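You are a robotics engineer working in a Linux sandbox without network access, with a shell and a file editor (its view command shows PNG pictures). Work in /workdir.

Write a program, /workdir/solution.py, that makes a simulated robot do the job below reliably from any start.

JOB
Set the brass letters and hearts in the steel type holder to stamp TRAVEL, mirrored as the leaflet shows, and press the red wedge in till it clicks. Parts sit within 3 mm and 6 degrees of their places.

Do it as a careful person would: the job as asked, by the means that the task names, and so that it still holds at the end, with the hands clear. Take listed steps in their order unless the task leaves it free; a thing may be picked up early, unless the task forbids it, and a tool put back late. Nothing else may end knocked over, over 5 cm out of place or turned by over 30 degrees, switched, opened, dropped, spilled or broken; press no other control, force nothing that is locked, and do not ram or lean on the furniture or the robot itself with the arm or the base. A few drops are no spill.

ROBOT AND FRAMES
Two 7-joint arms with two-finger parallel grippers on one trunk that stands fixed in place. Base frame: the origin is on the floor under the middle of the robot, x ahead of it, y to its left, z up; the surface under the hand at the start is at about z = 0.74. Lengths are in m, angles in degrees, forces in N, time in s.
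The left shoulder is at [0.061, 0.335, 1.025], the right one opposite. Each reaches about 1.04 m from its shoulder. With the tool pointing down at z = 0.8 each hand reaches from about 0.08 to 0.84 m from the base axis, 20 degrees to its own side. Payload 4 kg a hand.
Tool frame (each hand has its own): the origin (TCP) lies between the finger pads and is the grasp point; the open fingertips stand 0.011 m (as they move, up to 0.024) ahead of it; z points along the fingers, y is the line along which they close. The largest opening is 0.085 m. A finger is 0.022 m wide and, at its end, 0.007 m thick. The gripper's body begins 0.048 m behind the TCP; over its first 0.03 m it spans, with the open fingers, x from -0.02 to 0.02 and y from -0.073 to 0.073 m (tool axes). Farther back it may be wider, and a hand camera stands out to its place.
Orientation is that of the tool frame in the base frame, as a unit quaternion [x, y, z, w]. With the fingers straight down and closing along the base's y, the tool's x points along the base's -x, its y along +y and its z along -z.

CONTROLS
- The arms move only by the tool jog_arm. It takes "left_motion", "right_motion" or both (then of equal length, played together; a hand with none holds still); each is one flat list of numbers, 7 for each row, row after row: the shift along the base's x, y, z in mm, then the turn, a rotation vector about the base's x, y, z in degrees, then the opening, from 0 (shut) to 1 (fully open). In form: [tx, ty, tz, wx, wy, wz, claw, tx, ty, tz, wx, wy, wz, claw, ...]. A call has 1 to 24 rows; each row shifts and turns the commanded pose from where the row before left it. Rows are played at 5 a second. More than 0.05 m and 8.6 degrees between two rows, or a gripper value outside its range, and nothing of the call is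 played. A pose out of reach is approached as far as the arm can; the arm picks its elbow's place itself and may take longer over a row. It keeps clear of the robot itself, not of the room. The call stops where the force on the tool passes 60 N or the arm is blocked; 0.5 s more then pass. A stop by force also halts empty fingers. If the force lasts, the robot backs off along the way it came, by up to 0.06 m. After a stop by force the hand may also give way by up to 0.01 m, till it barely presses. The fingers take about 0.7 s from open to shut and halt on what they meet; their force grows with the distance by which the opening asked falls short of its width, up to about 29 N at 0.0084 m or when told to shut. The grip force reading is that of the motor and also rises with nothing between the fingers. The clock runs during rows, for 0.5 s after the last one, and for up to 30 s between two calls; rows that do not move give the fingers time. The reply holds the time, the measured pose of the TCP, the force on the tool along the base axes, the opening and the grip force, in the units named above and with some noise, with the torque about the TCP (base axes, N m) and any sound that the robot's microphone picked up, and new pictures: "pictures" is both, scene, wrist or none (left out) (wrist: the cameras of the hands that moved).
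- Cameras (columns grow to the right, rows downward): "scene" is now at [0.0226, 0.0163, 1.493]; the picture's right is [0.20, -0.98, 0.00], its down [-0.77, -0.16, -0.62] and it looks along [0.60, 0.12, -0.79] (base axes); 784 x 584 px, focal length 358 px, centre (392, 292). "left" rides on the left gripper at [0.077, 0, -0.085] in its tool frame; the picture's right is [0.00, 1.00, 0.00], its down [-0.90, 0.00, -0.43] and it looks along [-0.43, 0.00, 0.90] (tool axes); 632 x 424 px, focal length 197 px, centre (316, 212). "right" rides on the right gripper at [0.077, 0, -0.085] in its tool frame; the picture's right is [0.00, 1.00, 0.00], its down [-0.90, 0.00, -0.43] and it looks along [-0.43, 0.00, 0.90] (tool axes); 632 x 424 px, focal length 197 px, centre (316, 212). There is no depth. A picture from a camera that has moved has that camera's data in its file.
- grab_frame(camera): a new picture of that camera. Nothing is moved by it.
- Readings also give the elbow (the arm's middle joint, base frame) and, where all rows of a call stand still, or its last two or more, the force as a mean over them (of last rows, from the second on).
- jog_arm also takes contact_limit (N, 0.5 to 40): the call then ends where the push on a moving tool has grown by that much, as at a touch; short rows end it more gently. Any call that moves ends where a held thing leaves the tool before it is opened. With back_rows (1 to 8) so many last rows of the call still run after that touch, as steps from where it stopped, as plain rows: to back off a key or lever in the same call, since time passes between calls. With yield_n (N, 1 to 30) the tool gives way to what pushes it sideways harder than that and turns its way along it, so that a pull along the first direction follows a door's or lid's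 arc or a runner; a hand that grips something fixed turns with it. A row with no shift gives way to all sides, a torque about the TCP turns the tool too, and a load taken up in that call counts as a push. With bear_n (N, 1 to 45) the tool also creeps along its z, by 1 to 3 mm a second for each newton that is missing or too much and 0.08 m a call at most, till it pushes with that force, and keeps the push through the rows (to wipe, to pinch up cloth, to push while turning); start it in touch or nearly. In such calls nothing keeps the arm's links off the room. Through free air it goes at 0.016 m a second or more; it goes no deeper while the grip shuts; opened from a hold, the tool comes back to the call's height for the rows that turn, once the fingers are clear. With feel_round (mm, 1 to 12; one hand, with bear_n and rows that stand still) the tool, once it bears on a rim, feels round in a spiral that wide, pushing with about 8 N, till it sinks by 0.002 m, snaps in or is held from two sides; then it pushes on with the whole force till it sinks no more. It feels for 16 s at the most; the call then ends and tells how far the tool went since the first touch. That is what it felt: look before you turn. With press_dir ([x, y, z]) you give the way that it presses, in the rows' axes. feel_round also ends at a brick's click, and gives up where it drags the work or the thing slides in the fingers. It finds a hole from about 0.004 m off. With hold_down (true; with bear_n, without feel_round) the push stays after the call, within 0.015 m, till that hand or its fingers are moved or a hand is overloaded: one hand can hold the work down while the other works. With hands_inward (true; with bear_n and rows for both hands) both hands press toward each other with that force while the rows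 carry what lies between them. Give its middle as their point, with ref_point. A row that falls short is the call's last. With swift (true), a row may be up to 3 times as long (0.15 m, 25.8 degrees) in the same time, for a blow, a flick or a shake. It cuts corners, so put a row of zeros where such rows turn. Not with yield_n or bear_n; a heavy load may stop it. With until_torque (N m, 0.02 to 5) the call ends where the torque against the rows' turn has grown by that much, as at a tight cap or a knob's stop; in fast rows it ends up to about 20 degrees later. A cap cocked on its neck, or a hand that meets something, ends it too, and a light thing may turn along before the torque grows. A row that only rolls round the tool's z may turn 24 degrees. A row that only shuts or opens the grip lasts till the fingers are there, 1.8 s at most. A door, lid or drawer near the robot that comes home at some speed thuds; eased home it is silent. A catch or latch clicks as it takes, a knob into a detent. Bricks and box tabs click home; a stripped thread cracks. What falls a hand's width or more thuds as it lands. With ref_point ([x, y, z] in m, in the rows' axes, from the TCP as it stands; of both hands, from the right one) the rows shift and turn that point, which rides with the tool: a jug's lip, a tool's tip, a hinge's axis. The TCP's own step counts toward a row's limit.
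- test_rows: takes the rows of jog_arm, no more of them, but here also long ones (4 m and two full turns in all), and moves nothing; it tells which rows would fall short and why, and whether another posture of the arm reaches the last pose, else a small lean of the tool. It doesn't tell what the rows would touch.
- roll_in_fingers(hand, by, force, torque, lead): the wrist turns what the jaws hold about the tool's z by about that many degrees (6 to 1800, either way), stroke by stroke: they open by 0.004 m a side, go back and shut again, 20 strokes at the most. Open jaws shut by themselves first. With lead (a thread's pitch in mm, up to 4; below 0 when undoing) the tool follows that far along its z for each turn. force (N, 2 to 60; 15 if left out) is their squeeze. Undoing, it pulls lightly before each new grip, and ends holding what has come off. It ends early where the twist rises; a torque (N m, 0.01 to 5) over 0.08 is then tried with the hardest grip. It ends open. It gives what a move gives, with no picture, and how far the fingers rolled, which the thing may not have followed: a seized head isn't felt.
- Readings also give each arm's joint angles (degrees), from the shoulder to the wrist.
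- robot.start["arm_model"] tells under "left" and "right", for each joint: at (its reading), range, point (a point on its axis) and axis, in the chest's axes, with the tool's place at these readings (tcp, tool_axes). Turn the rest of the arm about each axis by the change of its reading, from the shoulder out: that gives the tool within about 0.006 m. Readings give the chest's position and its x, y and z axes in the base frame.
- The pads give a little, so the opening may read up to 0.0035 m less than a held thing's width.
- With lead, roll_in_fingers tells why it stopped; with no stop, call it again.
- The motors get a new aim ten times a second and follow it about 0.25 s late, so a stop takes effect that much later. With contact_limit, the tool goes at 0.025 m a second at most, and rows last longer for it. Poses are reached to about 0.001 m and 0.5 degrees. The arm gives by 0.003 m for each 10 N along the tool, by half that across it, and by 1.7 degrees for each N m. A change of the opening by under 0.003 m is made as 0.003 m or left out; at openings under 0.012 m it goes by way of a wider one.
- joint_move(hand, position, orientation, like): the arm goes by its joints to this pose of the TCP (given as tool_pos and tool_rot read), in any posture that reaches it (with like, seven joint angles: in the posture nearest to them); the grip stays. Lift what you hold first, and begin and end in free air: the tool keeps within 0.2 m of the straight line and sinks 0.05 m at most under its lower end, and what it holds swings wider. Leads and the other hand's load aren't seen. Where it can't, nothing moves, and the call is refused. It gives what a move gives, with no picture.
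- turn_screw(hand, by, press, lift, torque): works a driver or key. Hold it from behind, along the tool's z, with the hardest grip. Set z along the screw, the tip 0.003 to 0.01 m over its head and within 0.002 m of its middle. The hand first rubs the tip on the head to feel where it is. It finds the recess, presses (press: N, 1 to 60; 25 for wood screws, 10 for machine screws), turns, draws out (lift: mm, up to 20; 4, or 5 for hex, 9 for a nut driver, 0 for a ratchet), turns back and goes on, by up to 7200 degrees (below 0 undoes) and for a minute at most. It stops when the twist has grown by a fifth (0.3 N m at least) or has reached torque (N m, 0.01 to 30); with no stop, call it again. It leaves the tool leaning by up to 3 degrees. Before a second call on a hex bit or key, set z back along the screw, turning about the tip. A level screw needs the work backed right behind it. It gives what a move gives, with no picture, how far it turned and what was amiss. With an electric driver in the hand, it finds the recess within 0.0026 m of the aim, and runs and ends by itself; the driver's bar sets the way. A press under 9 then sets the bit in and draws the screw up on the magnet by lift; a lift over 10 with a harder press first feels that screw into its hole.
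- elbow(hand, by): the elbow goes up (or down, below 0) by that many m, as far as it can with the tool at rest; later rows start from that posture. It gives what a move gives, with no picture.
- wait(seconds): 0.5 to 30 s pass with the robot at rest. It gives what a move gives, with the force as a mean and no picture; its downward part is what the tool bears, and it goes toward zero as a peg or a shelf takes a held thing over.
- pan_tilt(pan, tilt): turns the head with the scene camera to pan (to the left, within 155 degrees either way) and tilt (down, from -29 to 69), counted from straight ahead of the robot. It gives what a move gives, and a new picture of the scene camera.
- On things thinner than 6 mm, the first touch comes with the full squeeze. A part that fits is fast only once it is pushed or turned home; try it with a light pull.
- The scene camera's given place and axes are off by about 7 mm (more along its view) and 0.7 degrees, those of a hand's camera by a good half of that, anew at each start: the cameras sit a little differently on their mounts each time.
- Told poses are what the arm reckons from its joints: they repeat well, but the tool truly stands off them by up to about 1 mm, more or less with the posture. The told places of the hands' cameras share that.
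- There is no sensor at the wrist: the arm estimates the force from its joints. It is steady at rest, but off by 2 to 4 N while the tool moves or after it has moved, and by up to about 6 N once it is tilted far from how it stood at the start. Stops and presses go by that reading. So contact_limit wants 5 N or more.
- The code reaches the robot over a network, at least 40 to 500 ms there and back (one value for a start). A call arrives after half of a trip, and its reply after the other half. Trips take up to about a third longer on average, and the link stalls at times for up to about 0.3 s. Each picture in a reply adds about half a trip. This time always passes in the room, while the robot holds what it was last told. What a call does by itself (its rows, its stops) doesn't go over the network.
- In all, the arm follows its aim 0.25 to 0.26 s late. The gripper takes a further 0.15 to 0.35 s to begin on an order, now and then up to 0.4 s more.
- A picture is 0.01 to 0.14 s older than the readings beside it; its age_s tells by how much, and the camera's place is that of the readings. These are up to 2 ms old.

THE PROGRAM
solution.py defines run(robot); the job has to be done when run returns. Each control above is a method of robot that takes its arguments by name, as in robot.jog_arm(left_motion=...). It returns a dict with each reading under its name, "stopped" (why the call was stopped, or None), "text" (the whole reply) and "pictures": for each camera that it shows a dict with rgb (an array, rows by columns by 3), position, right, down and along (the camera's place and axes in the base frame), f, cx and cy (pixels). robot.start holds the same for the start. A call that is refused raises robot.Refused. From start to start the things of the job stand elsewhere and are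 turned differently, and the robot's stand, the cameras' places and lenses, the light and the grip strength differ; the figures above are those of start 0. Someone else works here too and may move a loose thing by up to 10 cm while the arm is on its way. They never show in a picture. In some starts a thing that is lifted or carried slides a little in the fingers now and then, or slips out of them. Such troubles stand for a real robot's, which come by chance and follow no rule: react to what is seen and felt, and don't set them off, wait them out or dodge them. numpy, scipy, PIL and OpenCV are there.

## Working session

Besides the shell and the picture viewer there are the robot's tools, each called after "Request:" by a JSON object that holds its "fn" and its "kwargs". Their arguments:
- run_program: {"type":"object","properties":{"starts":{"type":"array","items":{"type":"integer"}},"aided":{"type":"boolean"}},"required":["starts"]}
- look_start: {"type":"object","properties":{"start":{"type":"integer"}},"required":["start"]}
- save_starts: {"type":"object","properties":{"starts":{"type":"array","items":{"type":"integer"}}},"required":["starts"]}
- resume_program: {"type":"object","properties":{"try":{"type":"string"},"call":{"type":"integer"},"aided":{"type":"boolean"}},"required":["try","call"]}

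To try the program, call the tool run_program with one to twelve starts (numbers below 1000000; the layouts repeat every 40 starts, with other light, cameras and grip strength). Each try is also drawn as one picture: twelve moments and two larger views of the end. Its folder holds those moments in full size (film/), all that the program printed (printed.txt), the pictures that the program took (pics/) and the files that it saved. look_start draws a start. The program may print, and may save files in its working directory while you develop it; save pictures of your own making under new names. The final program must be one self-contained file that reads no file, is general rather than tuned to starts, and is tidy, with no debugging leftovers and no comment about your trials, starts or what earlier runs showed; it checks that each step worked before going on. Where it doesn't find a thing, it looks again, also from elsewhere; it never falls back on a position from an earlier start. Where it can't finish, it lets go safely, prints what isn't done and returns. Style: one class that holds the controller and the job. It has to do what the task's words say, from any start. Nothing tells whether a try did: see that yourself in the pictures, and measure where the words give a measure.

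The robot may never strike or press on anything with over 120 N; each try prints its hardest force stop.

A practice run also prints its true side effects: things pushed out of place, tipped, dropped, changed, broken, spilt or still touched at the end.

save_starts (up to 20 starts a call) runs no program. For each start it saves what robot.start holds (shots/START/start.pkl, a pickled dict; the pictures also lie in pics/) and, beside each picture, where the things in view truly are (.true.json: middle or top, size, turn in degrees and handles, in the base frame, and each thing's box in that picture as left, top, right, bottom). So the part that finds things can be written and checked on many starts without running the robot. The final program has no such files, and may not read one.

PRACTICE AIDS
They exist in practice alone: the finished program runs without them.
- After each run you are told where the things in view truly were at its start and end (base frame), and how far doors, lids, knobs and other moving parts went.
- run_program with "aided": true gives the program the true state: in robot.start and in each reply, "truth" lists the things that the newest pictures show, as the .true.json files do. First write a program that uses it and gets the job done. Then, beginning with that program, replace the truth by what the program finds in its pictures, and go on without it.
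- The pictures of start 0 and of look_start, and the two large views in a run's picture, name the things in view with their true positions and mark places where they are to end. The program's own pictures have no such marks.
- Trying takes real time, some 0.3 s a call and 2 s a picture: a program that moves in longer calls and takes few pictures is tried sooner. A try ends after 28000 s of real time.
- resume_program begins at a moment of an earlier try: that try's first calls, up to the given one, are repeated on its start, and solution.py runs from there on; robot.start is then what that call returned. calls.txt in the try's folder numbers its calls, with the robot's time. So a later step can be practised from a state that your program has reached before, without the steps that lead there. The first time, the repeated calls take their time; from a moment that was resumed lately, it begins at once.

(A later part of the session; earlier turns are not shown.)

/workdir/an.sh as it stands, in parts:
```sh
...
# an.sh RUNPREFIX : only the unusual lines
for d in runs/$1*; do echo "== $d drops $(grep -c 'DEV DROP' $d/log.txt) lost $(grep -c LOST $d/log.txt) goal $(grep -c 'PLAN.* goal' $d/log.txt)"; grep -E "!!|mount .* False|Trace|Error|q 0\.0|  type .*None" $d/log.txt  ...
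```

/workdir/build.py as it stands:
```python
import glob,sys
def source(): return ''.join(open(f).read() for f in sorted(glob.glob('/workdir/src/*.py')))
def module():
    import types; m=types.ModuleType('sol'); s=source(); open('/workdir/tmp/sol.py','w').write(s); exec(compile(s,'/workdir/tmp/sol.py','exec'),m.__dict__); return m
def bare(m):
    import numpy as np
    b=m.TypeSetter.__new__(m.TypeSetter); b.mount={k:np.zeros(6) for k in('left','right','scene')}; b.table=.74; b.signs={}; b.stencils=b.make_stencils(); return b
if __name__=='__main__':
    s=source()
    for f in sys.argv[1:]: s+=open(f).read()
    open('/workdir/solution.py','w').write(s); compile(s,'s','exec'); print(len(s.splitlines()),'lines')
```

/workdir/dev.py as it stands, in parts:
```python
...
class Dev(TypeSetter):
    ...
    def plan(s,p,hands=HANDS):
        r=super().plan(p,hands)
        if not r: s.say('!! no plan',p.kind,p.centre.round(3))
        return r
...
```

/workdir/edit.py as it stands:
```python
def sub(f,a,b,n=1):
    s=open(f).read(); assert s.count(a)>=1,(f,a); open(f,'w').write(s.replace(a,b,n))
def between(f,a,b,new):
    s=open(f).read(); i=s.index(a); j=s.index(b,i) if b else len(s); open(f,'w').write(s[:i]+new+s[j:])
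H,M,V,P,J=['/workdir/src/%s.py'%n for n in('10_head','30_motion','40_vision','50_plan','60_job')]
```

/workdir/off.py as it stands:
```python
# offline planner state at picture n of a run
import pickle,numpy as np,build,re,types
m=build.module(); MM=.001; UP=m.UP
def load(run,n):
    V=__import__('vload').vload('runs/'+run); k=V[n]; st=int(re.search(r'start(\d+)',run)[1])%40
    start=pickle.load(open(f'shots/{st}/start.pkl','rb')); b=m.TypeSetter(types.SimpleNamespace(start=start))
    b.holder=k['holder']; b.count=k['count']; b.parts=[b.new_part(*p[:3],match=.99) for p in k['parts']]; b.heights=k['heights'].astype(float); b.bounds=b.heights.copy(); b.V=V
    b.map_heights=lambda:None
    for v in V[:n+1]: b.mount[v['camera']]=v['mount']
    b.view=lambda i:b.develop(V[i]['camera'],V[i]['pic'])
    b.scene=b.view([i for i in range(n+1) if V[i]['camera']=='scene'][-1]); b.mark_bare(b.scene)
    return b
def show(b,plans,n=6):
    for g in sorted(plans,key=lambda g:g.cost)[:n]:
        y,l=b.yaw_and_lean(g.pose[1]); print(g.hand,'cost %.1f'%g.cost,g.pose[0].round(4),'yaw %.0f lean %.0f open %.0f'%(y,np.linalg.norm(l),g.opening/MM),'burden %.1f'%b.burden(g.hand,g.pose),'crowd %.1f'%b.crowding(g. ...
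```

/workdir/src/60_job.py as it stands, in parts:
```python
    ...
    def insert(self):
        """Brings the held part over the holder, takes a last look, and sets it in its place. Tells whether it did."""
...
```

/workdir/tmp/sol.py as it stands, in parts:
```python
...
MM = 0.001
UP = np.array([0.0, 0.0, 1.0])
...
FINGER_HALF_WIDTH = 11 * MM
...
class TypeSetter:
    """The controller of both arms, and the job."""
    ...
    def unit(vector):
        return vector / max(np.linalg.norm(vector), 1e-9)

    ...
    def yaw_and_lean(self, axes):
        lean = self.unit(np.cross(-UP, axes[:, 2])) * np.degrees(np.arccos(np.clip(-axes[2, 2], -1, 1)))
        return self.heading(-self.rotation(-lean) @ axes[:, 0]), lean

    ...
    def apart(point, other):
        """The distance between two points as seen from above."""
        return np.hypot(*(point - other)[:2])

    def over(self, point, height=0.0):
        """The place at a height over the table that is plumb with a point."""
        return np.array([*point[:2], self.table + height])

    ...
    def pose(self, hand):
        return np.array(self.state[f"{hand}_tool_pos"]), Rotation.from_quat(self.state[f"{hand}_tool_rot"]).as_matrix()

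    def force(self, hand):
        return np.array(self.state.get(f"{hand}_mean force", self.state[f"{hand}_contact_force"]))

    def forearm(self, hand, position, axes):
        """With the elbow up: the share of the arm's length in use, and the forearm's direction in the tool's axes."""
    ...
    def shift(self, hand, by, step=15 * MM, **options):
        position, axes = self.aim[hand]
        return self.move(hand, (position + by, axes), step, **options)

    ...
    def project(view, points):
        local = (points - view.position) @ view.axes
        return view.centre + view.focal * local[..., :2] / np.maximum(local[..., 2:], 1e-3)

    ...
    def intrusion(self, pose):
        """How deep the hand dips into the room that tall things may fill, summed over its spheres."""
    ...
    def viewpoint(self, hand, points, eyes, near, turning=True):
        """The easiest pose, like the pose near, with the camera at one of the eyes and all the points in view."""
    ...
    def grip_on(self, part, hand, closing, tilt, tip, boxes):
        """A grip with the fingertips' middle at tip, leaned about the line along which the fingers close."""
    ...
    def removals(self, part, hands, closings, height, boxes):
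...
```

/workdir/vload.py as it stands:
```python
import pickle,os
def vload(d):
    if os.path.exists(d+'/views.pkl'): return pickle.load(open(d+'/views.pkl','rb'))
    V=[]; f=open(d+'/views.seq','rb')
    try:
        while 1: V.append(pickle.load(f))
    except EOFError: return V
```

```bash
cd /workdir && python - <<'E'
from vload import vload
from PIL import Image
V=vload('runs/036_start209')
print([(t['name'],t['centre'],t.get('size'),t['yaw']) for t in V[39]['truth'] if 'leaf' in t['name'] or ' r type' in t['name']])
Image.fromarray(V[39]['pic']['rgb']).save('tmp/a.png')
from off import *
b=load('036_start209',39)
np.set_printoptions(linewidth=200)
print((b.heights[84:100,80:96]*100).round().astype(int))
p=[q for q in b.parts if q.kind=='R'][0]
boxes=[x for x in b.boxes(p) if b.apart(x[0],p.centre)<.35]
level=[b.unit(a*(1,1,0)) for a in p.axes.T if abs(a[2])<.8]
G=b.removals(p,['left'],[s*a for a in level for s in (1,-1)],.023,boxes); show(b,G,8)
for g in G[:3]: print(b.forearm('left',*g.pose)[0],b.intrusion(g.pose))
E
grep -n "" runs/036_start209/calls.txt | awk '$2>452 && $2<466' | cut -c1-200
```

```text
[('letter r type', [0.872, 0.115, 0.752], [0.018, 0.022, 0.023], -165.0), ('leaflet', [0.914, -0.135, 0.873], [0.42, 0.193, 0.265], -89.0)]
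[[ 1  8 22 29 30 30 30 30 30 30 30 30 30 30 30 30]
 [ 1  7 22 29 30 30 30 30 30 30 30 30 30 30 30 30]
 [ 1  6 19 27 29 30 30 30 30 30 30 30 30 30 30 30]
 [ 0  2 10 19 24 24 26 28 29 29 29 29 29 29 29 29]
 [ 0  0  3  8 11 13 16 21 23 23 23 23 22 22 22 23]
 [ 0  0  1  3  4  5  6  8  8  8  8  8  8  8  8  8]
 [ 0  0  0  1  1  1  1  1  1  1  1  1  1  1  1  1]
 [ 0  0  0  0  0  0  0  0  0  0  0  0  0  0  0  0]
 [ 0  0  0  0  0  0  0  0  0  0  0  0  0  0  0  0]
 [ 0  0  0  0  0  0  0  0  0  0  0  0  0  0  0  0]
 [ 0  0  0  0  0  0  0  0  0  0  0  0  0  0  0  0]
 [ 0  0  0  1  2  3  3  3  3  3  3  2  2  2  2  2]
 [ 0  0  0  2  7  9  9  9  9  8  8  7  7  6  5  5]
 [ 0  0  0  3  9 11 12 12 11 11 10 10  9  8  7  6]
 [ 0  0  1  5 10 12 12 12 12 11 10 10  9  8  7  7]
 [ 0  0  3  8 12 13 13 12 12 11 10 10  9  8  7  7]]
left cost 35.7 [0.8572 0.1115 0.7748] yaw 15 lean 38 open 35 burden 29.7 crowd 0.0
left cost 36.2 [0.8524 0.1102 0.7748] yaw 15 lean 38 open 35 burden 29.4 crowd 0.0
left cost 36.3 [0.862  0.1128 0.7748] yaw 15 lean 38 open 35 burden 29.5 crowd 0.0
left cost 37.1 [0.8529 0.1104 0.7761] yaw 15 lean 25 open 35 burden 31.9 crowd 0.0
left cost 37.3 [0.8567 0.1114 0.7761] yaw 15 lean 25 open 35 burden 33.8 crowd 0.0
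left cost 37.5 [0.8485 0.1092 0.7748] yaw 15 lean 38 open 35 burden 29.2 crowd 0.0
left cost 37.6 [0.8572 0.1115 0.7793] yaw 15 lean 38 open 35 burden 29.5 crowd 0.0
left cost 37.8 [0.8659 0.1138 0.7748] yaw 15 lean 38 open 35 burden 29.5 crowd 0.0
0.9126596413206503 0.3260673366736801
0.9073818429480878 0.3188649803438016
0.9179574723586772 0.32123815883514095
223:223 453.9 s jog_arm
224:224 454.2 s grab_frame
225:225 459.7 s jog_arm
226:226 461.6 s jog_arm
227:227 463.2 s jog_arm
228:228 464.6 s jog_arm
```

View /workdir/tmp/a.png

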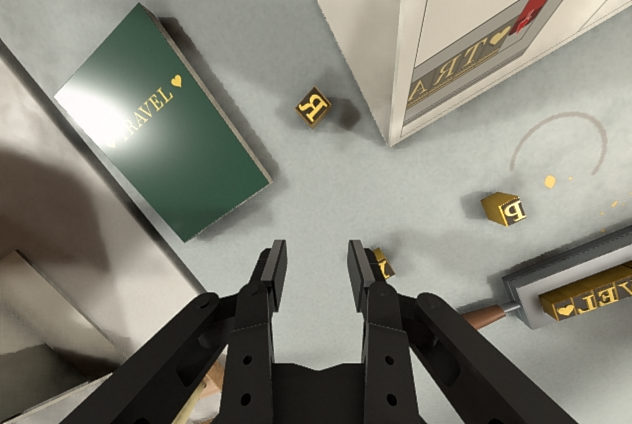

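```bash
cd /workdir && python - <<'E'
from vload import vload
V=vload('runs/036_start209')
print({(tuple(t['centre']),t['yaw'],t['tilt']) for v in V for t in v['truth'] if t['name']=='leaflet' and abs(t['centre'][1])<.3})
print([(n,t['centre'],t['yaw']) for n in (39,40,41) for t in V[n]['truth'] if ' r type' in t['name']])
E
cat > tmp/desc.py <<'E'


def run(robot):
    from PIL import Image
    b=TypeSetter(robot); h='left'; b.gap[h]=.035
    print(b.pose(h)[0],b.force(h),b.yaw_and_lean(b.pose(h)[1]))
    z=b.pose(h)[0][2]-.026
    b.shift(h,-.026*UP,step=5*MM,contact_limit=8); print(b.state['stopped'],(b.pose(h)[0][2]-z)/MM,b.force(h),b.state['left_wrist_torque'])
    for k in range(3):
        b.state=robot.wait(seconds=.6); print((b.pose(h)[0][2]-z)/MM,b.force(h),b.state['left_wrist_torque'])
        if k<2: b.shift(h,(z-b.pose(h)[0][2])/(2-k)*UP,step=2*MM)
    r=robot.grab_frame(camera=h); Image.fromarray(r['pictures'][h]['rgb']).save('down.png')
    print([(t['name'],t['centre'],t['yaw']) for t in r['truth'] if 'leaf' in t['name'] or ' r type' in t['name']])
    b.shift(h,.03*UP)
E
python build.py tmp/desc.py
```

```text
{((0.926, -0.138, 0.873), -91.0, 0), ((0.914, -0.135, 0.873), -89.0, 0), ((0.923, -0.137, 0.873), -90.0, 0)}
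[(39, [0.872, 0.115, 0.752], -165.0), (40, [0.872, 0.115, 0.752], -165.0), (41, [0.872, 0.115, 0.752], -165.0)]
1597 lines
```

Request:
{"fn": "resume_program", "kwargs": {"try": "036_start209", "call": 225, "aided": true}}

```text
start 209: the program ran to its end; ended at 472 s after 8 calls; force stops 0; side effects: none; picture: runs/037_start209/film.png
truly, at the start (base frame, m): brass heart middle [0.675, 0.189, 0.752], turned 82.0 degrees; letter l type middle [0.544, -0.027, 0.752], turned 13.0 degrees; letter e type middle [0.543, -0.157, 0.752], turned -148.0 degrees; letter v type middle [0.454, 0.114, 0.752], turned -25.0 degrees; letter a type middle [0.47, -0.06, 0.752], turned 56.0 degrees; letter r type middle [0.872, 0.115, 0.752], turned -165.0 degrees; letter t type middle [0.454, -0.206, 0.752], turned -172.0 degrees; brass heart middle [0.696, -0.352, 0.752], turned -31.0 degrees; locking wedge middle [0.708, -0.21, 0.748], turned 150.0 degrees; letter k type middle [0.605, -0.24, 0.752], turned -88.0 degrees; corner post middle [0.6, -0.48, 0.798], turned -90.0 degrees; corner post middle [0.66, -0.48, 0.798], turned -90.0 degrees; steel type holder middle [0.61, -0.032, 0.749], turned -90.0 degrees; letter f type middle [0.705, -0.17, 0.752], turned -93.0 degrees; corner post middle [0.6, -0.54, 0.798], turned -90.0 degrees; corner post middle [0.66, -0.54, 0.798], turned -90.0 degrees
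truly, at the end (base frame, m): brass heart middle [0.608, 0.001, 0.76], turned -89.0 degrees; letter l type middle [0.608, -0.015, 0.76], turned -89.0 degrees; letter e type middle [0.609, -0.032, 0.76], turned -89.0 degrees; letter v type middle [0.609, -0.05, 0.76], turned -89.0 degrees; letter a type middle [0.609, -0.072, 0.76], turned -90.0 degrees; letter r type middle [0.872, 0.115, 0.752], turned -165.0 degrees; letter t type middle [0.454, -0.206, 0.752], turned -172.0 degrees; brass heart middle [0.696, -0.352, 0.752], turned -31.0 degrees; locking wedge middle [0.708, -0.21, 0.748], turned 150.0 degrees; foiled travel journal middle [0.915, 0.24, 0.747], turned -86.0 degrees; letter y type middle [0.717, 0.13, 0.752], turned -86.0 degrees; letter p type middle [0.717, 0.01, 0.752], turned -88.0 degrees; leaflet middle [0.926, -0.138, 0.873], turned -91.0 degrees; steel type holder middle [0.609, -0.032, 0.749], turned -89.0 degrees; letter f type middle [0.705, -0.17, 0.752], turned -93.0 degrees; birthday candle middle [0.675, 0.39, 0.785], turned 180.0 degrees
[0.8576 0.1113 0.7999] [-1.68 -0.87  0.72] (np.float64(14.700882406985095), array([  9.55416385, -36.66111115,   0.        ]))
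stopped in row 4 (left hand): the force on the tool changed by as much as was asked; the commanded pose now lies on the row's line, as far along as the tool got 21.299999999999986 [-0.6 -0.2 -0.9] [-0.06, -0.06, -0.25]
21.399999999999974 [-0.55 -0.31 -0.97] [-0.05, -0.06, -0.25]
11.099999999999998 [-1.03 -0.17  0.78] [-0.09, -0.07, -0.14]
-0.09999999999998899 [ 0.02 -1.04  0.2 ] [-0.06, 0.08, -0.02]
[('letter r type', [0.872, 0.115, 0.752], -165.0), ('leaflet', [0.926, -0.138, 0.873], -91.0)]
```

```bash
cd /workdir && cat > knocks.py <<'E'
# knocks.py GLOB... : things that are not part of the line and moved during a dev run
import sys,glob,numpy as np
from vload import vload
JOB={'brass heart','locking wedge'}|{'letter %s type'%c for c in 'travel'}
for d in sorted(sum((glob.glob('runs/'+g+'*') for g in sys.argv[1:]),[])):
    try: V=vload(d)
    except Exception: continue
    seen=[];out=[]
    for n,v in enumerate(V):
        used=set()
        for t in v['truth']:
            if t['name'] in JOB or 'centre' not in t: continue
            c=np.array(t['centre']); S=[s for s in seen if s[0]==t['name'] and np.linalg.norm(s[1]-c)<(.025 if any(k in t['name'] for k in('cup','post','candle','panel')) else .15)]
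            if not S: seen.append([t['name'],c]); continue
            s=min(S,key=lambda s:np.linalg.norm(s[1]-c)); e=np.linalg.norm(s[1]-c)
            if e>(.0035 if 'holder' in t['name'] else .0019): out.append('%s %.0fmm@%d'%(t['name'],e*1000,n)); s[1]=c
    if out: print(d[5:],'; '.join(out)[:250])
E
python knocks.py 022 023 024 025 027 033 034 035 036
```

```text
035_start206 leaflet 9mm@19
035_start218 leaflet 29mm@17
036_start209 leaflet 9mm@40; leaflet 3mm@49
```

```bash
cd /workdir && python knocks.py '0[12]?_start9' 2>/dev/null; ls -d runs/*_start9; cat > tmp/lane.py <<'E'
import sys; sys.path.insert(0,'/workdir')
from off import *
from scipy import ndimage
np.set_printoptions(linewidth=200)
def push(b,g,c):
    S=np.array(m.FINGER+m.PALM)*MM; S[:len(m.FINGER),1]+=g.opening/2; S=np.vstack([S,S*(1,-1,1,1)])
    P=g.pose[0]+S[:,:3]@g.pose[1].T; r=S[:,3]
    n=np.array([-.265,0,.0965]); n/=np.linalg.norm(n)
    d=(P-(c[0]-.0965,0,.74))@n; side=np.abs(P[:,1]-c[1])-.21
    dist=np.where((d>0)|(side>0),np.hypot(np.maximum(d,0),np.maximum(side,0)),np.maximum(d,side))-r
    return -dist.min()/MM
for run,n,kind,c in (('036_start209',39,'R',(.914,-.135)),('035_start206',18,'heart',None),('035_start218',19,'heart',None)):
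    b=load(run,n); p=max([q for q in b.parts if q.kind==kind and q.axes is not None],key=lambda q:q.centre[0])
    c=c or [t['centre'] for t in b.V[n]['truth'] if t['name']=='leaflet'][0]
    print(run,p.centre.round(3),c)
    boxes=[x for x in b.boxes(p) if b.apart(x[0],p.centre)<.35]
    level=[b.unit(a*(1,1,0)) for a in p.axes.T if abs(a[2])<.8]
    b.with_goal=lambda g,f:[x for x in g if np.isfinite(x.cost)]
    G=b.removals(p,m.HANDS,[s*a for a in level for s in (1,-1)],.023,boxes)
    wall=b.heights.copy(); r=np.hypot(*np.mgrid[-10:11,-10:11])
    cone=ndimage.grey_erosion(wall,structure=-.025*r)
    for g in G:
        g.push=push(b,g,c); b.heights=wall; g.i1=b.intrusion(g.pose); b.heights=cone; g.i2=b.intrusion(g.pose)
    b.heights=wall
    for name,key in (('now',lambda g:g.cost),('cone',lambda g:g.cost+g.i2/.004),('true',lambda g:g.cost+max(g.push+3,0))):
        for g in sorted(G,key=key)[:2]:
            y,l=b.yaw_and_lean(g.pose[1]); print(' ',name,g.hand,'cost %.1f yaw %.0f lean %.0f push %.0f wall %.3f cone %.3f'%(g.cost,y,np.linalg.norm(l),g.push,g.i1,g.i2),((g.pose[0]+.0235*g.pose[1][:,2]-p.centre)/MM).round())
E
grep -E "PLAN heart" -B1 runs/035_start206/log.txt runs/035_start218/log.txt | grep pic | head -12 | cut -c1-70; python tmp/lane.py
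```

```text
018_start9 leaflet 10mm@77; leaflet 4mm@85
runs/017_start9
runs/018_start9
runs/035_start206/log.txt- 115.5   pic 18 left ['look_at', 'confirm', 
runs/035_start206/log.txt- 154.2   pic 20 left ['look_at', 'confirm', 
runs/035_start206/log.txt- 187.5   pic 25 left ['look_at', 'confirm', 
runs/035_start206/log.txt- 234.4   pic 31 left ['look_at', 'confirm', 
runs/035_start206/log.txt- 259.7   pic 33 left ['look_at', 'confirm', 
runs/035_start206/log.txt- 601.8   pic 60 left ['look_at', 'confirm', 
runs/035_start218/log.txt- 103.3   pic 16 left ['look_at', 'confirm', 
runs/035_start218/log.txt- 152.3   pic 19 left ['look_at', 'confirm', 
runs/035_start218/log.txt- 182.0   pic 21 left ['look_at', 'confirm', 
runs/035_start218/log.txt- 212.7   pic 23 left ['look_at', 'confirm', 
runs/035_start218/log.txt- 506.2   pic 46 left ['look_at', 'confirm', 
runs/035_start218/log.txt- 549.1   pic 53 left ['look_at', 'confirm', 
036_start209 [0.871 0.115 0.752] (0.914, -0.135)
  now left cost 35.3 yaw 15 lean 38 push 20 wall 0.326 cone 0.043 [0. 0. 5.]
  now left cost 35.8 yaw 15 lean 38 push 21 wall 0.319 cone 0.046 [-5. -1.  5.]
  cone left cost 35.3 yaw 15 lean 38 push 20 wall 0.326 cone 0.043 [0. 0. 5.]
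  cone left cost 37.2 yaw 15 lean 38 push 20 wall 0.322 cone 0.038 [0. 0. 9.]
  true left cost 35.3 yaw 15 lean 38 push 20 wall 0.326 cone 0.043 [0. 0. 5.]
  true left cost 35.8 yaw 15 lean 38 push 21 wall 0.319 cone 0.046 [-5. -1.  5.]Traceback (most recent call last):
  File "/workdir/tmp/lane.py", line 14, in <module>
    c=c or [t['centre'] for t in b.V[n]['truth'] if t['name']=='leaflet'][0]
           ~~~~~~~~~~~~~~~~~~~~~~~~~~~~~~~~~~~~~~~~~~~~~~~~~~~~~~~~~~~~~~^^^
IndexError: list index out of range
```

```bash
cd /workdir && sed -i "s/(('036_start209',39,'R',(.914,-.135)),.*:$/(('036_start209',39,'R',(.914,-.135)),):/; s/\[s\*a for a in level for s in (1,-1)\]/[b.turn(UP,k)@(s*a) for a in level for s in (1,-1) for k in (0,25,-25)]/" tmp/lane.py && python tmp/lane.py
```

```text
036_start209 [0.871 0.115 0.752] (0.914, -0.135)
  now left cost 20.3 yaw -50 lean 25 push -22 wall 0.062 cone 0.049 [-6.  7.  3.]
  now left cost 21.3 yaw 130 lean 38 push -13 wall 0.075 cone 0.056 [ 3. -4.  5.]
  cone left cost 20.3 yaw -50 lean 25 push -22 wall 0.062 cone 0.049 [-6.  7.  3.]
  cone left cost 33.0 yaw -10 lean 25 push 10 wall 0.213 cone 0.000 [-9.  2.  3.]
  true left cost 20.3 yaw -50 lean 25 push -22 wall 0.062 cone 0.049 [-6.  7.  3.]
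  true left cost 21.3 yaw 130 lean 38 push -13 wall 0.075 cone 0.056 [ 3. -4.  5.]
```

```bash
cd /workdir && python - <<'E'
from edit import *
between(P,'''        for hand, closing, tilt, offset, (depth, cost) in itertools.product(''','''        if abs(part.axes[2, 2]) > 0.9:
            turn =''','''        for hand, square, skew, tilt, offset, (depth, cost) in itertools.product(
                hands, closings, (0, 24, -24), (0, 12, -12, 25, -25, 38, -38, 52, -52), (0, 5, -5, 9, -9), depths):
            closing = self.turn(UP, skew) @ square
            rise = height / 2 - depth + 0.7 * FINGER_HALF_WIDTH * abs(np.sin(np.radians(tilt)))
            grips.append(self.grip_on(part, hand, closing, tilt,
                                      part.centre + offset * MM * np.cross(closing, UP) + rise * UP, boxes))
            grips[-1].cost += cost + abs(skew) / 3 + (tilt / 16) ** 2 + (offset / 6) ** 2
            grips[-1].cost += part.askew * grips[-1].width / (4 * MM)
''')
E
awk 'length>120{print FILENAME":"FNR": "length}' src/*.py; python - <<'E'
import sys; sys.path.insert(0,'/workdir')
from off import *
import time
b=load('036_start209',39); p=[q for q in b.parts if q.kind=='R'][0]; t=time.time(); show(b,[b.plan(p)]); print(time.time()-t)
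E
python build.py dev.py
```

```text
left cost 29.9 [0.8652 0.1226 0.7748] yaw 129 lean 38 open 39 burden 15.1 crowd 0.0
1.0247166156768799
1681 lines
```

Request:
{"fn": "run_program", "kwargs": {"starts": [249,212,213,214,215,216], "aided": true}}

```text
start 249: the program ran to its end; ended at 646 s after 355 calls; force stops 0; side effects: none; picture: runs/038_start249/film.png
truly, at the start (base frame, m): brass heart middle [0.675, 0.189, 0.752], turned 82.0 degrees; letter l type middle [0.544, -0.027, 0.752], turned 13.0 degrees; letter e type middle [0.543, -0.157, 0.752], turned -148.0 degrees; letter v type middle [0.454, 0.114, 0.752], turned -25.0 degrees; letter a type middle [0.47, -0.06, 0.752], turned 56.0 degrees; letter r type middle [0.872, 0.116, 0.752], turned -165.0 degrees; letter t type middle [0.454, -0.206, 0.752], turned -172.0 degrees; brass heart middle [0.696, -0.352, 0.752], turned -31.0 degrees; locking wedge middle [0.708, -0.209, 0.748], turned 150.0 degrees; letter k type middle [0.605, -0.24, 0.752], turned -88.0 degrees; corner post middle [0.6, -0.48, 0.798], turned -90.0 degrees; steel type holder middle [0.61, -0.032, 0.749], turned -90.0 degrees; letter f type middle [0.705, -0.17, 0.752], turned -93.0 degrees; corner post middle [0.66, -0.48, 0.798], turned -90.0 degrees; corner post middle [0.6, -0.54, 0.798], turned -90.0 degrees; post holder middle [0.63, -0.51, 0.75], turned -90.0 degrees
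truly, at the end (base frame, m): brass heart middle [0.61, 0.001, 0.76], turned -90.0 degrees; letter l type middle [0.61, -0.015, 0.76], turned -90.0 degrees; letter e type middle [0.61, -0.032, 0.76], turned -90.0 degrees; letter v type middle [0.61, -0.05, 0.76], turned -90.0 degrees; letter a type middle [0.61, -0.07, 0.76], turned -90.0 degrees; letter r type middle [0.61, -0.09, 0.76], turned -90.0 degrees; letter t type middle [0.61, -0.107, 0.76], turned -90.0 degrees; brass heart middle [0.61, -0.123, 0.76], turned -90.0 degrees; locking wedge middle [0.61, -0.14, 0.759], turned -89.0 degrees; brass candle cup middle [0.405, 0.54, 0.752], turned -180.0 degrees; brass candle cup middle [0.405, 0.468, 0.752], turned -180.0 degrees; brass candle cup middle [0.465, 0.504, 0.752], turned -180.0 degrees; brass candle cup middle [0.405, 0.396, 0.752], turned -180.0 degrees; brass candle cup middle [0.465, 0.432, 0.752], turned -180.0 degrees; flower figure middle [0.57, 0.536, 0.773], turned -90.0 degrees; five figure middle [0.57, 0.468, 0.776], turned -90.0 degrees
TRAVEL is set, and the wedge has clicked.
pics 65 cpu 40 MB 235

start 212: the program ran to its end; ended at 643 s after 338 calls; force stops 0; side effects: none; picture: runs/038_start212/film.png
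truly, at the start (base frame, m): brass heart middle [0.624, 0.138, 0.752], turned 137.0 degrees; letter l type middle [0.604, 0.27, 0.752], turned 20.0 degrees; letter e type middle [0.641, -0.094, 0.752], turned -172.0 degrees; letter v type middle [0.659, 0.22, 0.752], turned -98.0 degrees; letter a type middle [0.404, -0.335, 0.752], turned -114.0 degrees; letter r type middle [0.491, 0.052, 0.752], turned -100.0 degrees; letter t type middle [0.728, -0.063, 0.752], turned 147.0 degrees; brass heart middle [0.482, -0.069, 0.752], turned -6.0 degrees; locking wedge middle [0.633, -0.258, 0.748], turned -141.0 degrees; letter k type middle [0.555, -0.24, 0.752], turned -88.0 degrees; letter y type middle [0.667, 0.13, 0.752], turned -86.0 degrees; letter p type middle [0.667, 0.01, 0.752], turned -88.0 degrees; steel type holder middle [0.56, -0.032, 0.749], turned -90.0 degrees; corner post middle [0.55, -0.48, 0.798], turned -90.0 degrees; letter f type middle [0.655, -0.17, 0.752], turned -93.0 degrees; corner post middle [0.61, -0.48, 0.798], turned -90.0 degrees
truly, at the end (base frame, m): brass heart middle [0.56, -0.123, 0.76], turned -89.0 degrees; letter l type middle [0.56, -0.015, 0.76], turned -90.0 degrees; letter e type middle [0.56, -0.032, 0.76], turned -90.0 degrees; letter v type middle [0.56, -0.05, 0.76], turned -90.0 degrees; letter a type middle [0.56, -0.07, 0.76], turned -90.0 degrees; letter r type middle [0.561, -0.089, 0.76], turned -90.0 degrees; letter t type middle [0.561, -0.107, 0.76], turned -90.0 degrees; brass heart middle [0.56, 0.001, 0.76], turned -90.0 degrees; locking wedge middle [0.56, -0.14, 0.759], turned -89.0 degrees; brass candle cup middle [0.355, 0.54, 0.752], turned -180.0 degrees; brass candle cup middle [0.355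, 0.468, 0.752], turned -180.0 degrees; brass candle cup middle [0.415, 0.504, 0.752], turned -180.0 degrees; brass candle cup middle [0.415, 0.432, 0.752], turned -180.0 degrees; brass candle cup middle [0.355, 0.396, 0.752], turned -180.0 degrees; flower figure middle [0.52, 0.536, 0.773], turned -90.0 degrees; five figure middle [0.52, 0.468, 0.776], turned -90.0 degrees
TRAVEL is set, and the wedge has clicked.
pics 63 cpu 38 MB 236

start 213: the program ran to its end; ended at 804 s after 437 calls; force stops 0; side effects: none; picture: runs/038_start213/film.png
truly, at the start (base frame, m): brass heart middle [0.614, 0.402, 0.752], turned -124.0 degrees; letter l type middle [0.5, 0.01, 0.752], turned 116.0 degrees; letter e type middle [0.602, -0.193, 0.752], turned -37.0 degrees; letter v type middle [0.43, 0.159, 0.752], turned -70.0 degrees; letter a type middle [0.707, 0.082, 0.752], turned 116.0 degrees; letter r type middle [0.66, 0.432, 0.752], turned 137.0 degrees; letter t type middle [0.621, 0.107, 0.752], turned 31.0 degrees; brass heart middle [0.617, 0.248, 0.752], turned 158.0 degrees; locking wedge middle [0.435, -0.076, 0.748], turned -54.0 degrees; letter k type middle [0.555, -0.09, 0.752], turned -88.0 degrees; corner post middle [0.55, -0.33, 0.798], turned -90.0 degrees; corner post middle [0.61, -0.33, 0.798], turned -90.0 degrees; letter f type middle [0.655, -0.02, 0.752], turned -93.0 degrees; corner post middle [0.55, -0.39, 0.798], turned -90.0 degrees; corner post middle [0.61, -0.39, 0.798], turned -90.0 degrees; star panel middle [0.725, -0.308, 0.789], turned -90.0 degrees
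truly, at the end (base frame, m): brass heart middle [0.56, 0.027, 0.76], turned -90.0 degrees; letter l type middle [0.56, 0.135, 0.76], turned -90.0 degrees; letter e type middle [0.56, 0.118, 0.76], turned -90.0 degrees; letter v type middle [0.56, 0.1, 0.76], turned -90.0 degrees; letter a type middle [0.56, 0.08, 0.76], turned -90.0 degrees; letter r type middle [0.56, 0.06, 0.76], turned -90.0 degrees; letter t type middle [0.56, 0.043, 0.76], turned -90.0 degrees; brass heart middle [0.56, 0.151, 0.76], turned -90.0 degrees; locking wedge middle [0.56, 0.01, 0.759], turned 90.0 degrees; brass candle cup middle [0.355, 0.546, 0.752], turned 180.0 degrees; brass candle cup middle [0.355, 0.618, 0.752], turned 180.0 degrees; brass candle cup middle [0.415, 0.582, 0.752], turned 180.0 degrees; brass candle cup middle [0.415, 0.654, 0.752], turned 180.0 degrees; heart figure middle [0.52, 0.55, 0.769], turned -90.0 degrees; brass candle cup middle [0.355, 0.69, 0.752], turned 180.0 degrees; five figure middle [0.52, 0.618, 0.776], turned -90.0 degrees
TRAVEL is set, and the wedge has clicked.
pics 83 cpu 48 MB 236

start 214: the program ran to its end; ended at 485 s after 274 calls; force stops 0; side effects: none; picture: runs/038_start214/film.png
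truly, at the start (base frame, m): brass heart middle [0.697, 0.068, 0.752], turned 138.0 degrees; letter l type middle [0.486, 0.091, 0.752], turned -42.0 degrees; letter e type middle [0.653, 0.099, 0.752], turned -25.0 degrees; letter v type middle [0.5, 0.143, 0.752], turned -17.0 degrees; letter a type middle [0.559, -0.154, 0.752], turned 160.0 degrees; letter r type middle [0.382, 0.09, 0.752], turned -122.0 degrees; letter t type middle [0.503, 0.013, 0.752], turned -106.0 degrees; brass heart middle [0.503, -0.061, 0.752], turned 35.0 degrees; locking wedge middle [0.7, -0.092, 0.748], turned -2.0 degrees; corner post middle [0.55, -0.33, 0.798], turned -90.0 degrees; corner post middle [0.61, -0.33, 0.798], turned -90.0 degrees; corner post middle [0.55, -0.39, 0.798], turned -90.0 degrees; corner post middle [0.61, -0.39, 0.798], turned -90.0 degrees; post holder middle [0.58, -0.36, 0.75], turned -90.0 degrees; star panel middle [0.725, -0.308, 0.789], turned -90.0 degrees; letter k type middle [0.555, -0.09, 0.752], turned -88.0 degrees
truly, at the end (base frame, m): brass heart middle [0.559, 0.151, 0.76], turned -89.0 degrees; letter l type middle [0.559, 0.135, 0.76], turned -89.0 degrees; letter e type middle [0.559, 0.118, 0.76], turned -89.0 degrees; letter v type middle [0.559, 0.1, 0.76], turned -90.0 degrees; letter a type middle [0.56, 0.079, 0.76], turned -89.0 degrees; letter r type middle [0.56, 0.06, 0.76], turned -89.0 degrees; letter t type middle [0.56, 0.043, 0.76], turned -89.0 degrees; brass heart middle [0.56, 0.027, 0.76], turned -89.0 degrees; locking wedge middle [0.56, 0.01, 0.759], turned -90.0 degrees; brass candle cup middle [0.355, 0.546, 0.752], turned -180.0 degrees; brass candle cup middle [0.355, 0.618, 0.752], turned -180.0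 degrees; brass candle cup middle [0.415, 0.582, 0.752], turned -180.0 degrees; brass candle cup middle [0.415, 0.654, 0.752], turned -180.0 degrees; heart figure middle [0.52, 0.55, 0.769], turned -90.0 degrees; brass candle cup middle [0.355, 0.69, 0.752], turned -180.0 degrees; five figure middle [0.52, 0.618, 0.776], turned -90.0 degrees
TRAVEL is set, and the wedge has clicked.
pics 52 cpu 31 MB 235

start 215: the program ran to its end; ended at 735 s after 342 calls; force stops 0; side effects: none; picture: runs/038_start215/film.png
truly, at the start (base frame, m): brass heart middle [0.727, 0.324, 0.752], turned 59.0 degrees; letter l type middle [0.462, 0.007, 0.752], turned -59.0 degrees; letter e type middle [0.494, 0.071, 0.752], turned 114.0 degrees; letter v type middle [0.723, 0.395, 0.752], turned -136.0 degrees; letter a type middle [0.658, -0.115, 0.752], turned 93.0 degrees; letter r type middle [0.626, 0.385, 0.752], turned -77.0 degrees; letter t type middle [0.621, 0.209, 0.752], turned 64.0 degrees; brass heart middle [0.438, 0.063, 0.752], turned 27.0 degrees; locking wedge middle [0.524, 0.302, 0.748], turned 39.0 degrees; heart figure middle [0.52, 0.55, 0.769], turned -90.0 degrees; birthday candle middle [0.625, 0.54, 0.785], turned 180.0 degrees; birthday candle middle [0.625, 0.579, 0.785], turned 180.0 degrees; five figure middle [0.52, 0.618, 0.776], turned -90.0 degrees; brass candle cup middle [0.355, 0.546, 0.752], turned -180.0 degrees; brass candle cup middle [0.415, 0.582, 0.752], turned -180.0 degrees; letter y type middle [0.667, 0.28, 0.752], turned -86.0 degrees
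truly, at the end (base frame, m): brass heart middle [0.725, 0.319, 0.752], turned 62.0 degrees; letter l type middle [0.56, 0.135, 0.76], turned -90.0 degrees; letter e type middle [0.56, 0.118, 0.76], turned -90.0 degrees; letter v type middle [0.737, 0.341, 0.751], turned -172.0 degrees; letter a type middle [0.658, -0.115, 0.752], turned 93.0 degrees; letter r type middle [0.626, 0.385, 0.752], turned -77.0 degrees; letter t type middle [0.621, 0.209, 0.752], turned 64.0 degrees; brass heart middle [0.56, 0.151, 0.76], turned -90.0 degrees; locking wedge middle [0.488, 0.265, 0.748], turned 39.0 degrees; brass candle cup middle [0.355, 0.546, 0.752], turned -180.0 degrees; brass candle cup middle [0.355, 0.618, 0.752], turned -180.0 degrees; brass candle cup middle [0.415, 0.582, 0.752], turned -180.0 degrees; brass candle cup middle [0.415, 0.654, 0.752], turned -180.0 degrees; heart figure middle [0.52, 0.55, 0.769], turned -90.0 degrees; brass candle cup middle [0.355, 0.69, 0.752], turned -180.0 degrees; five figure middle [0.52, 0.618, 0.776], turned -90.0 degrees
Not done, as the V was not found: V, A, R, T, heart, wedge still to be set.
pics 110 cpu 68 MB 236

start 216: the program ran to its end; ended at 783 s after 449 calls; force stops 0; side effects: none; picture: runs/038_start216/film.png
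truly, at the start (base frame, m): brass heart middle [0.627, 0.225, 0.752], turned 99.0 degrees; letter l type middle [0.747, 0.252, 0.752], turned 130.0 degrees; letter e type middle [0.422, -0.125, 0.752], turned 64.0 degrees; letter v type middle [0.655, 0.121, 0.752], turned 171.0 degrees; letter a type middle [0.425, -0.03, 0.752], turned -35.0 degrees; letter r type middle [0.662, 0.007, 0.752], turned 139.0 degrees; letter t type middle [0.486, -0.175, 0.752], turned 35.0 degrees; brass heart middle [0.718, -0.319, 0.752], turned -4.0 degrees; locking wedge middle [0.613, -0.173, 0.748], turned -175.0 degrees; letter k type middle [0.555, -0.19, 0.752], turned -88.0 degrees; steel type holder middle [0.56, 0.018, 0.749], turned -90.0 degrees; letter p type middle [0.667, 0.06, 0.752], turned -88.0 degrees; corner post middle [0.55, -0.43, 0.798], turned -90.0 degrees; letter y type middle [0.667, 0.18, 0.752], turned -86.0 degrees; corner post middle [0.61, -0.43, 0.798], turned -90.0 degrees; corner post middle [0.55, -0.49, 0.798], turned -90.0 degrees
truly, at the end (base frame, m): brass heart middle [0.56, 0.051, 0.76], turned -90.0 degrees; letter l type middle [0.56, 0.035, 0.76], turned -90.0 degrees; letter e type middle [0.56, 0.018, 0.76], turned -90.0 degrees; letter v type middle [0.56, 0.0, 0.76], turned -90.0 degrees; letter a type middle [0.56, -0.021, 0.76], turned -90.0 degrees; letter r type middle [0.56, -0.04, 0.76], turned -90.0 degrees; letter t type middle [0.56, -0.057, 0.76], turned -90.0 degrees; brass heart middle [0.56, -0.073, 0.76], turned -90.0 degrees; locking wedge middle [0.56, -0.091, 0.759], turned -90.0 degrees; brass candle cup middle [0.355, 0.518, 0.752], turned 180.0 degrees; brass candle cup middle [0.355, 0.59, 0.752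], turned 180.0 degrees; brass candle cup middle [0.355, 0.446, 0.752], turned 180.0 degrees; brass candle cup middle [0.415, 0.554, 0.752], turned 180.0 degrees; brass candle cup middle [0.415, 0.482, 0.752], turned 180.0 degrees; five figure middle [0.52, 0.518, 0.776], turned -90.0 degrees; corner post middle [0.55, -0.49, 0.798], turned -90.0 degrees
TRAVEL is set, and the wedge has clicked.
pics 83 cpu 50 MB 237
```

```bash
cd /workdir; python knocks.py 038; grep "PLAN R" runs/038_start249/log.txt | cut -c1-110; awk '/PLAN V/{f=1} f' runs/038_start215/log.txt | sed 's/array//g; s/  */ /g; s/; the commanded pose is now the measured one//; s/[()'"'"']//g' | awk '/ pic /{printf "%s%s ",$3,(/survey/?"S":(/examine/?"e":""));next}{print "\n" substr($0,1,170)}' | grep -v '^$' | head -50
```

```text
038_start249 leaflet 13mm@33
 289.0 PLAN R left goal [0.871 0.115 0.752] cost 38.2 yaw 15 lean 25 open 35 match 0.97 ('err', -1, -1, 0, 0, 
 313.5 PLAN R left goal [0.871 0.115 0.752] cost 39.7 yaw 15 lean 38 open 35 match 0.99 ('err', -1, -1, 0, 0, 
 352.3 PLAN R left insert [ 0.481 -0.     0.752] cost 0.2 yaw -89 lean 0 open 35 match 0.99 ('err', 0, 0, 0, 1
 343.4 PLAN V left insert [0.722 0.395 0.752] cost 42.3 yaw 44 lean 18 open 35 match 0.97 err, -1, 0, 0, 0, tilt, 0 [-2. 51. -6.]
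 365.8 !! play left False stopped in row 5 left hand: the held thing left the tool [147.9 225.7 77.3] [-14.8, 49.2, -36.3, 67.8, 46.4, 65.4, 106.2] 0.0
 365.8 !! ASIDE
 365.8 !! LOST V [0.707 0.375 0.91 ]
41 
 371.6 holder q 0.203 moved [-0.2 0.3] 0.3 err, [-1.0, -0.6], 0.4
 371.6 LINE 3 heart-0.5,0.9,0 L-0.3,0.5,-0 E-0.3,0.0,-0
42 43e 44e 
 390.1 type V 2 [0.737 0.343 0.752] None
 390.1 !! carve V 2 [0.737 0.343 0.752] None
45S 46e 47e 
 411.7 type V 2 [0.736 0.342 0.752] None
 411.7 !! carve V 2 [0.736 0.342 0.752] None
48e 49e 50 51 52e 53e 54S 55e 56e 57e 
 461.0 type V 3 [0.736 0.343 0.752] [ 0.16, -0.99, 0. ], [ 0., -1., 0.], -1.29, err, -1, 1, 0, 0, tilt, 90
58 
 467.0 PLAN V left goal [0.737 0.343 0.752] cost 7.2 yaw 98 lean 25 open 33 match -0.81 err, 0, 1, 0, -1, tilt, 90 [-2. 52. -4.]
 482.1 !! play left False stopped in row 4 left hand: the held thing left the tool [ 0.1 -0.3 0.4] [8.7, 71.8, -4.6, 30.4, 28.0, 87.0, 67.6] 0.0
 482.1 !! LOST V [0.737 0.338 0.81 ]
 485.2 !! TAKE FAILED None 0.0288
59 60 61 62 63e 64e 65e 66e 67S 68e 69e 
 539.3 type V 2 [0.737 0.341 0.752] None
 539.3 !! carve V 2 [0.737 0.341 0.752] None
70e 71e 72 73e 74S 75e 76e 
 578.8 type V 2 [0.737 0.342 0.752] None
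 578.8 !! carve V 2 [0.737 0.342 0.752] None
77e 78e 79 80 81 82 83 84 85 86 87e 88e 89e 90e 91S 92e 93e 94e 95e 96e 97e 98 99 100 101 102 103 104 105 106 107 108 109 
 730.7 !! EXC Traceback most recent call last:
 File "solution.py", line 1594, in advance
 try: super.advance
 ~~~~~~~~~~~~~~~^^
 File "solution.py", line 1538, in advance
 part = self.findself.wanted
 File "solution.py", line 1203, in find
 raise RuntimeErrorf"the {kind} was not found"
RuntimeError: the V was not found
```

```bash
cd /workdir && python - <<'E'
from off import *
from PIL import Image
np.set_printoptions(linewidth=200)
b=load('038_start215',44); V=b.V
Image.fromarray(np.hstack([V[43]['pic']['rgb'][:260],V[44]['pic']['rgb'][:260]])).save('tmp/a.png')
print('x',list(range(62,90,2)))
for y in range(50,16,-3): print(y,(b.heights[80+y,62:90:2]*100).round().astype(int))
c=np.array([.737,.342,.752])
for n in (43,44,55,56,57): print(n,((b.view(n).position-c)*1000).round())
for turn in range(0,360,45):
    eyes=[(b.over(c,h)+s*b.turn(UP,turn)[:,0],k) for s,h,k in ((0.13, 0.16, 0), (0.1, 0.16, 1), (0.12, 0.2, 2), (0.07, 0.17, 4))]
    p=b.viewpoint('left',c+m.CORNERS*.036,eyes,V[43]['pose'])
    print(turn,p and ((p[0]+p[1]@m.CAMERA_MOUNT-c)*1000).round())
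E
```

```text
x [62, 64, 66, 68, 70, 72, 74, 76, 78, 80, 82, 84, 86, 88]
50 [30 30 30 30 30 30 30 30 30 30 30 30 30 30]
47 [30 30 30 30 30 30 30 30 30 30 30 30 30 30]
44 [30 30 30 30 30 30 30 30 30 30 30 30 30 30]
41 [28 28 30 30 27 15 27 30 30 30 30 30 30 30]
38 [ 1  6 22 22  6  0  2  9 19 30 30 30 30 30]
35 [ 0  0  0  0  0  0  0  8 29 30 30 30 30 30]
32 [ 3  2  1  0  0  0  0  2 24 30 30 30 30 30]
29 [ 3  2  0  0  0  0  0  1 22 30 30 30 30 30]
26 [ 0  0  0  0  1  3  2  2 22 30 30 30 30 30]
23 [ 0  0  1  1  1  3  2  1 10 28 30 30 30 30]
20 [ 0  1  3  3  1  0  0  0  1 22 30 30 30 30]
17 [ 0  0  1  1  0  0  0  0  2 24 30 30 30 30]
43 [-42.   2. 152.]
44 [ -68. -107.  147.]
55 [  4. -35. 153.]
56 [ -77. -101.  148.]
57 [ 55. -37. 157.]
0 None
45 None
90 None
135 None
180 [-130.    0.  148.]
225 [-92. -92. 148.]
270 [   0. -130.  148.]
315 None
```

View /workdir/tmp/a.png

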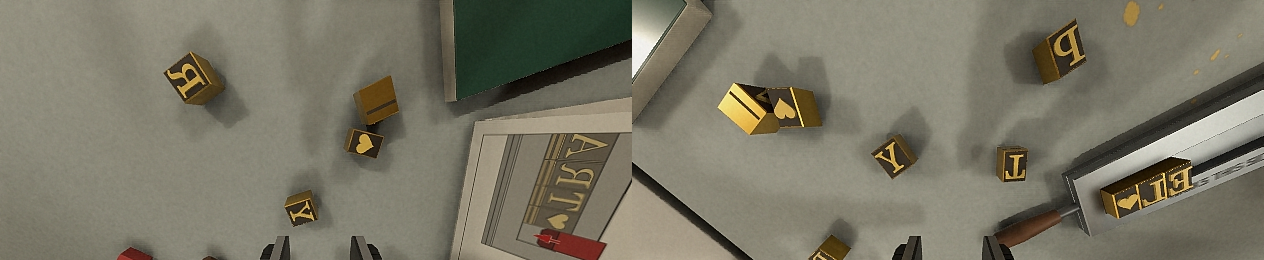

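```bash
cd /workdir && python - <<'E'
from off import *
from PIL import Image
import cv2
b=load('038_start215',44); s=b.scene
a=np.clip(s.rgb,0,255).astype(np.uint8); c=a.copy(); c[s.clear]=c[s.clear]*.5+np.array([0,120,0])
for y in (.35,.40,.45):
    for x in (.62,.68,.74): cv2.circle(c,tuple(b.project(s,np.array([x,y,.74])).round().astype(int).tolist()),1,(255,0,255),-1)
f=lambda z:cv2.resize(z[130:400,90:400],None,fx=2,fy=2,interpolation=cv2.INTER_CUBIC)
Image.fromarray(np.hstack([f(a),f(c)])).save('tmp/a.png')
E
```

```text
(no output)
```

View /workdir/tmp/a.png

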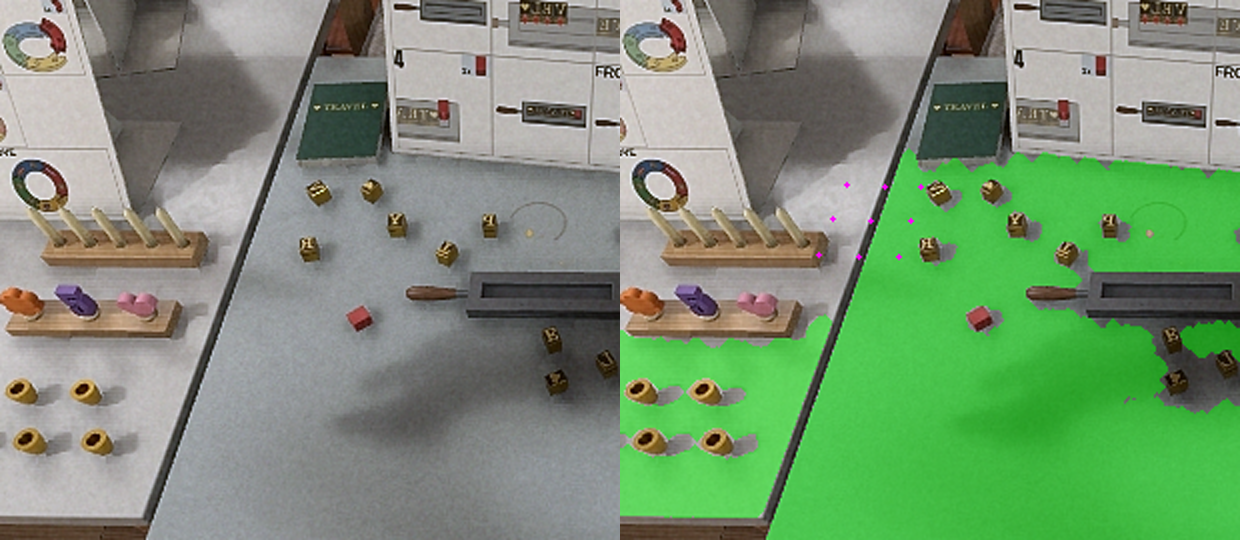

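```bash
cd /workdir && grep -m3 "holder q\|mount" runs/038_start215/log.txt | cut -c1-140; python - <<'E'
from off import *
b=load('038_start215',44); V=b.V; s=b.scene
print([ (n,v['mount'].round(1)) for n,v in enumerate(V) if v['camera']=='scene'])
print(s.focal,s.centre,s.position,s.axes.T.round(3))
for t in V[0]['truth']:
    if 'type' in t['name'] and 'box' in t: 
        x=t['box']; print(t['name'],t['centre'],((x[0]+x[2])/2,(x[1]+x[3])/2),b.project(s,np.array(t['centre'])).round(1))
E
```

```text
  51.6 mount left True 13 [-3.06 -0.05  0.51  0.04  0.07  0.05]
  54.9   holder q 0.160 moved [70.  11.1] -10.2 ('err', [-1.5, -0.8], (-0.2))
  61.2   holder q 0.217 moved [0.4 0.7] 0.5 ('err', [-1.0, -0.4], (0.3))
[(0, array([0., 0., 0., 0., 0., 0.])), (20, array([71.1, -6.5,  5. ,  0. ,  0. ,  0. ])), (45, array([71.1, -6.5,  5. ,  0. ,  0. ,  0. ])), (54, array([71.1, -6.5,  5. ,  0. ,  0. ,  0. ])), (67, array([71.1, -6.5,  5. ,  0. ,  0. ,  0. ])), (74, array([71.1, -6.5,  5. ,  0. ,  0. ,  0. ])), (91, array([71.1, -6.5,  5. ,  0. ,  0. ,  0. ]))]
379.3 [391.5 291.5] [ 0.02861582 -0.06960711  1.48642003] [[ 0.017 -1.     0.   ]
 [-0.832 -0.014 -0.554]
 [ 0.554  0.01  -0.832]]
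```

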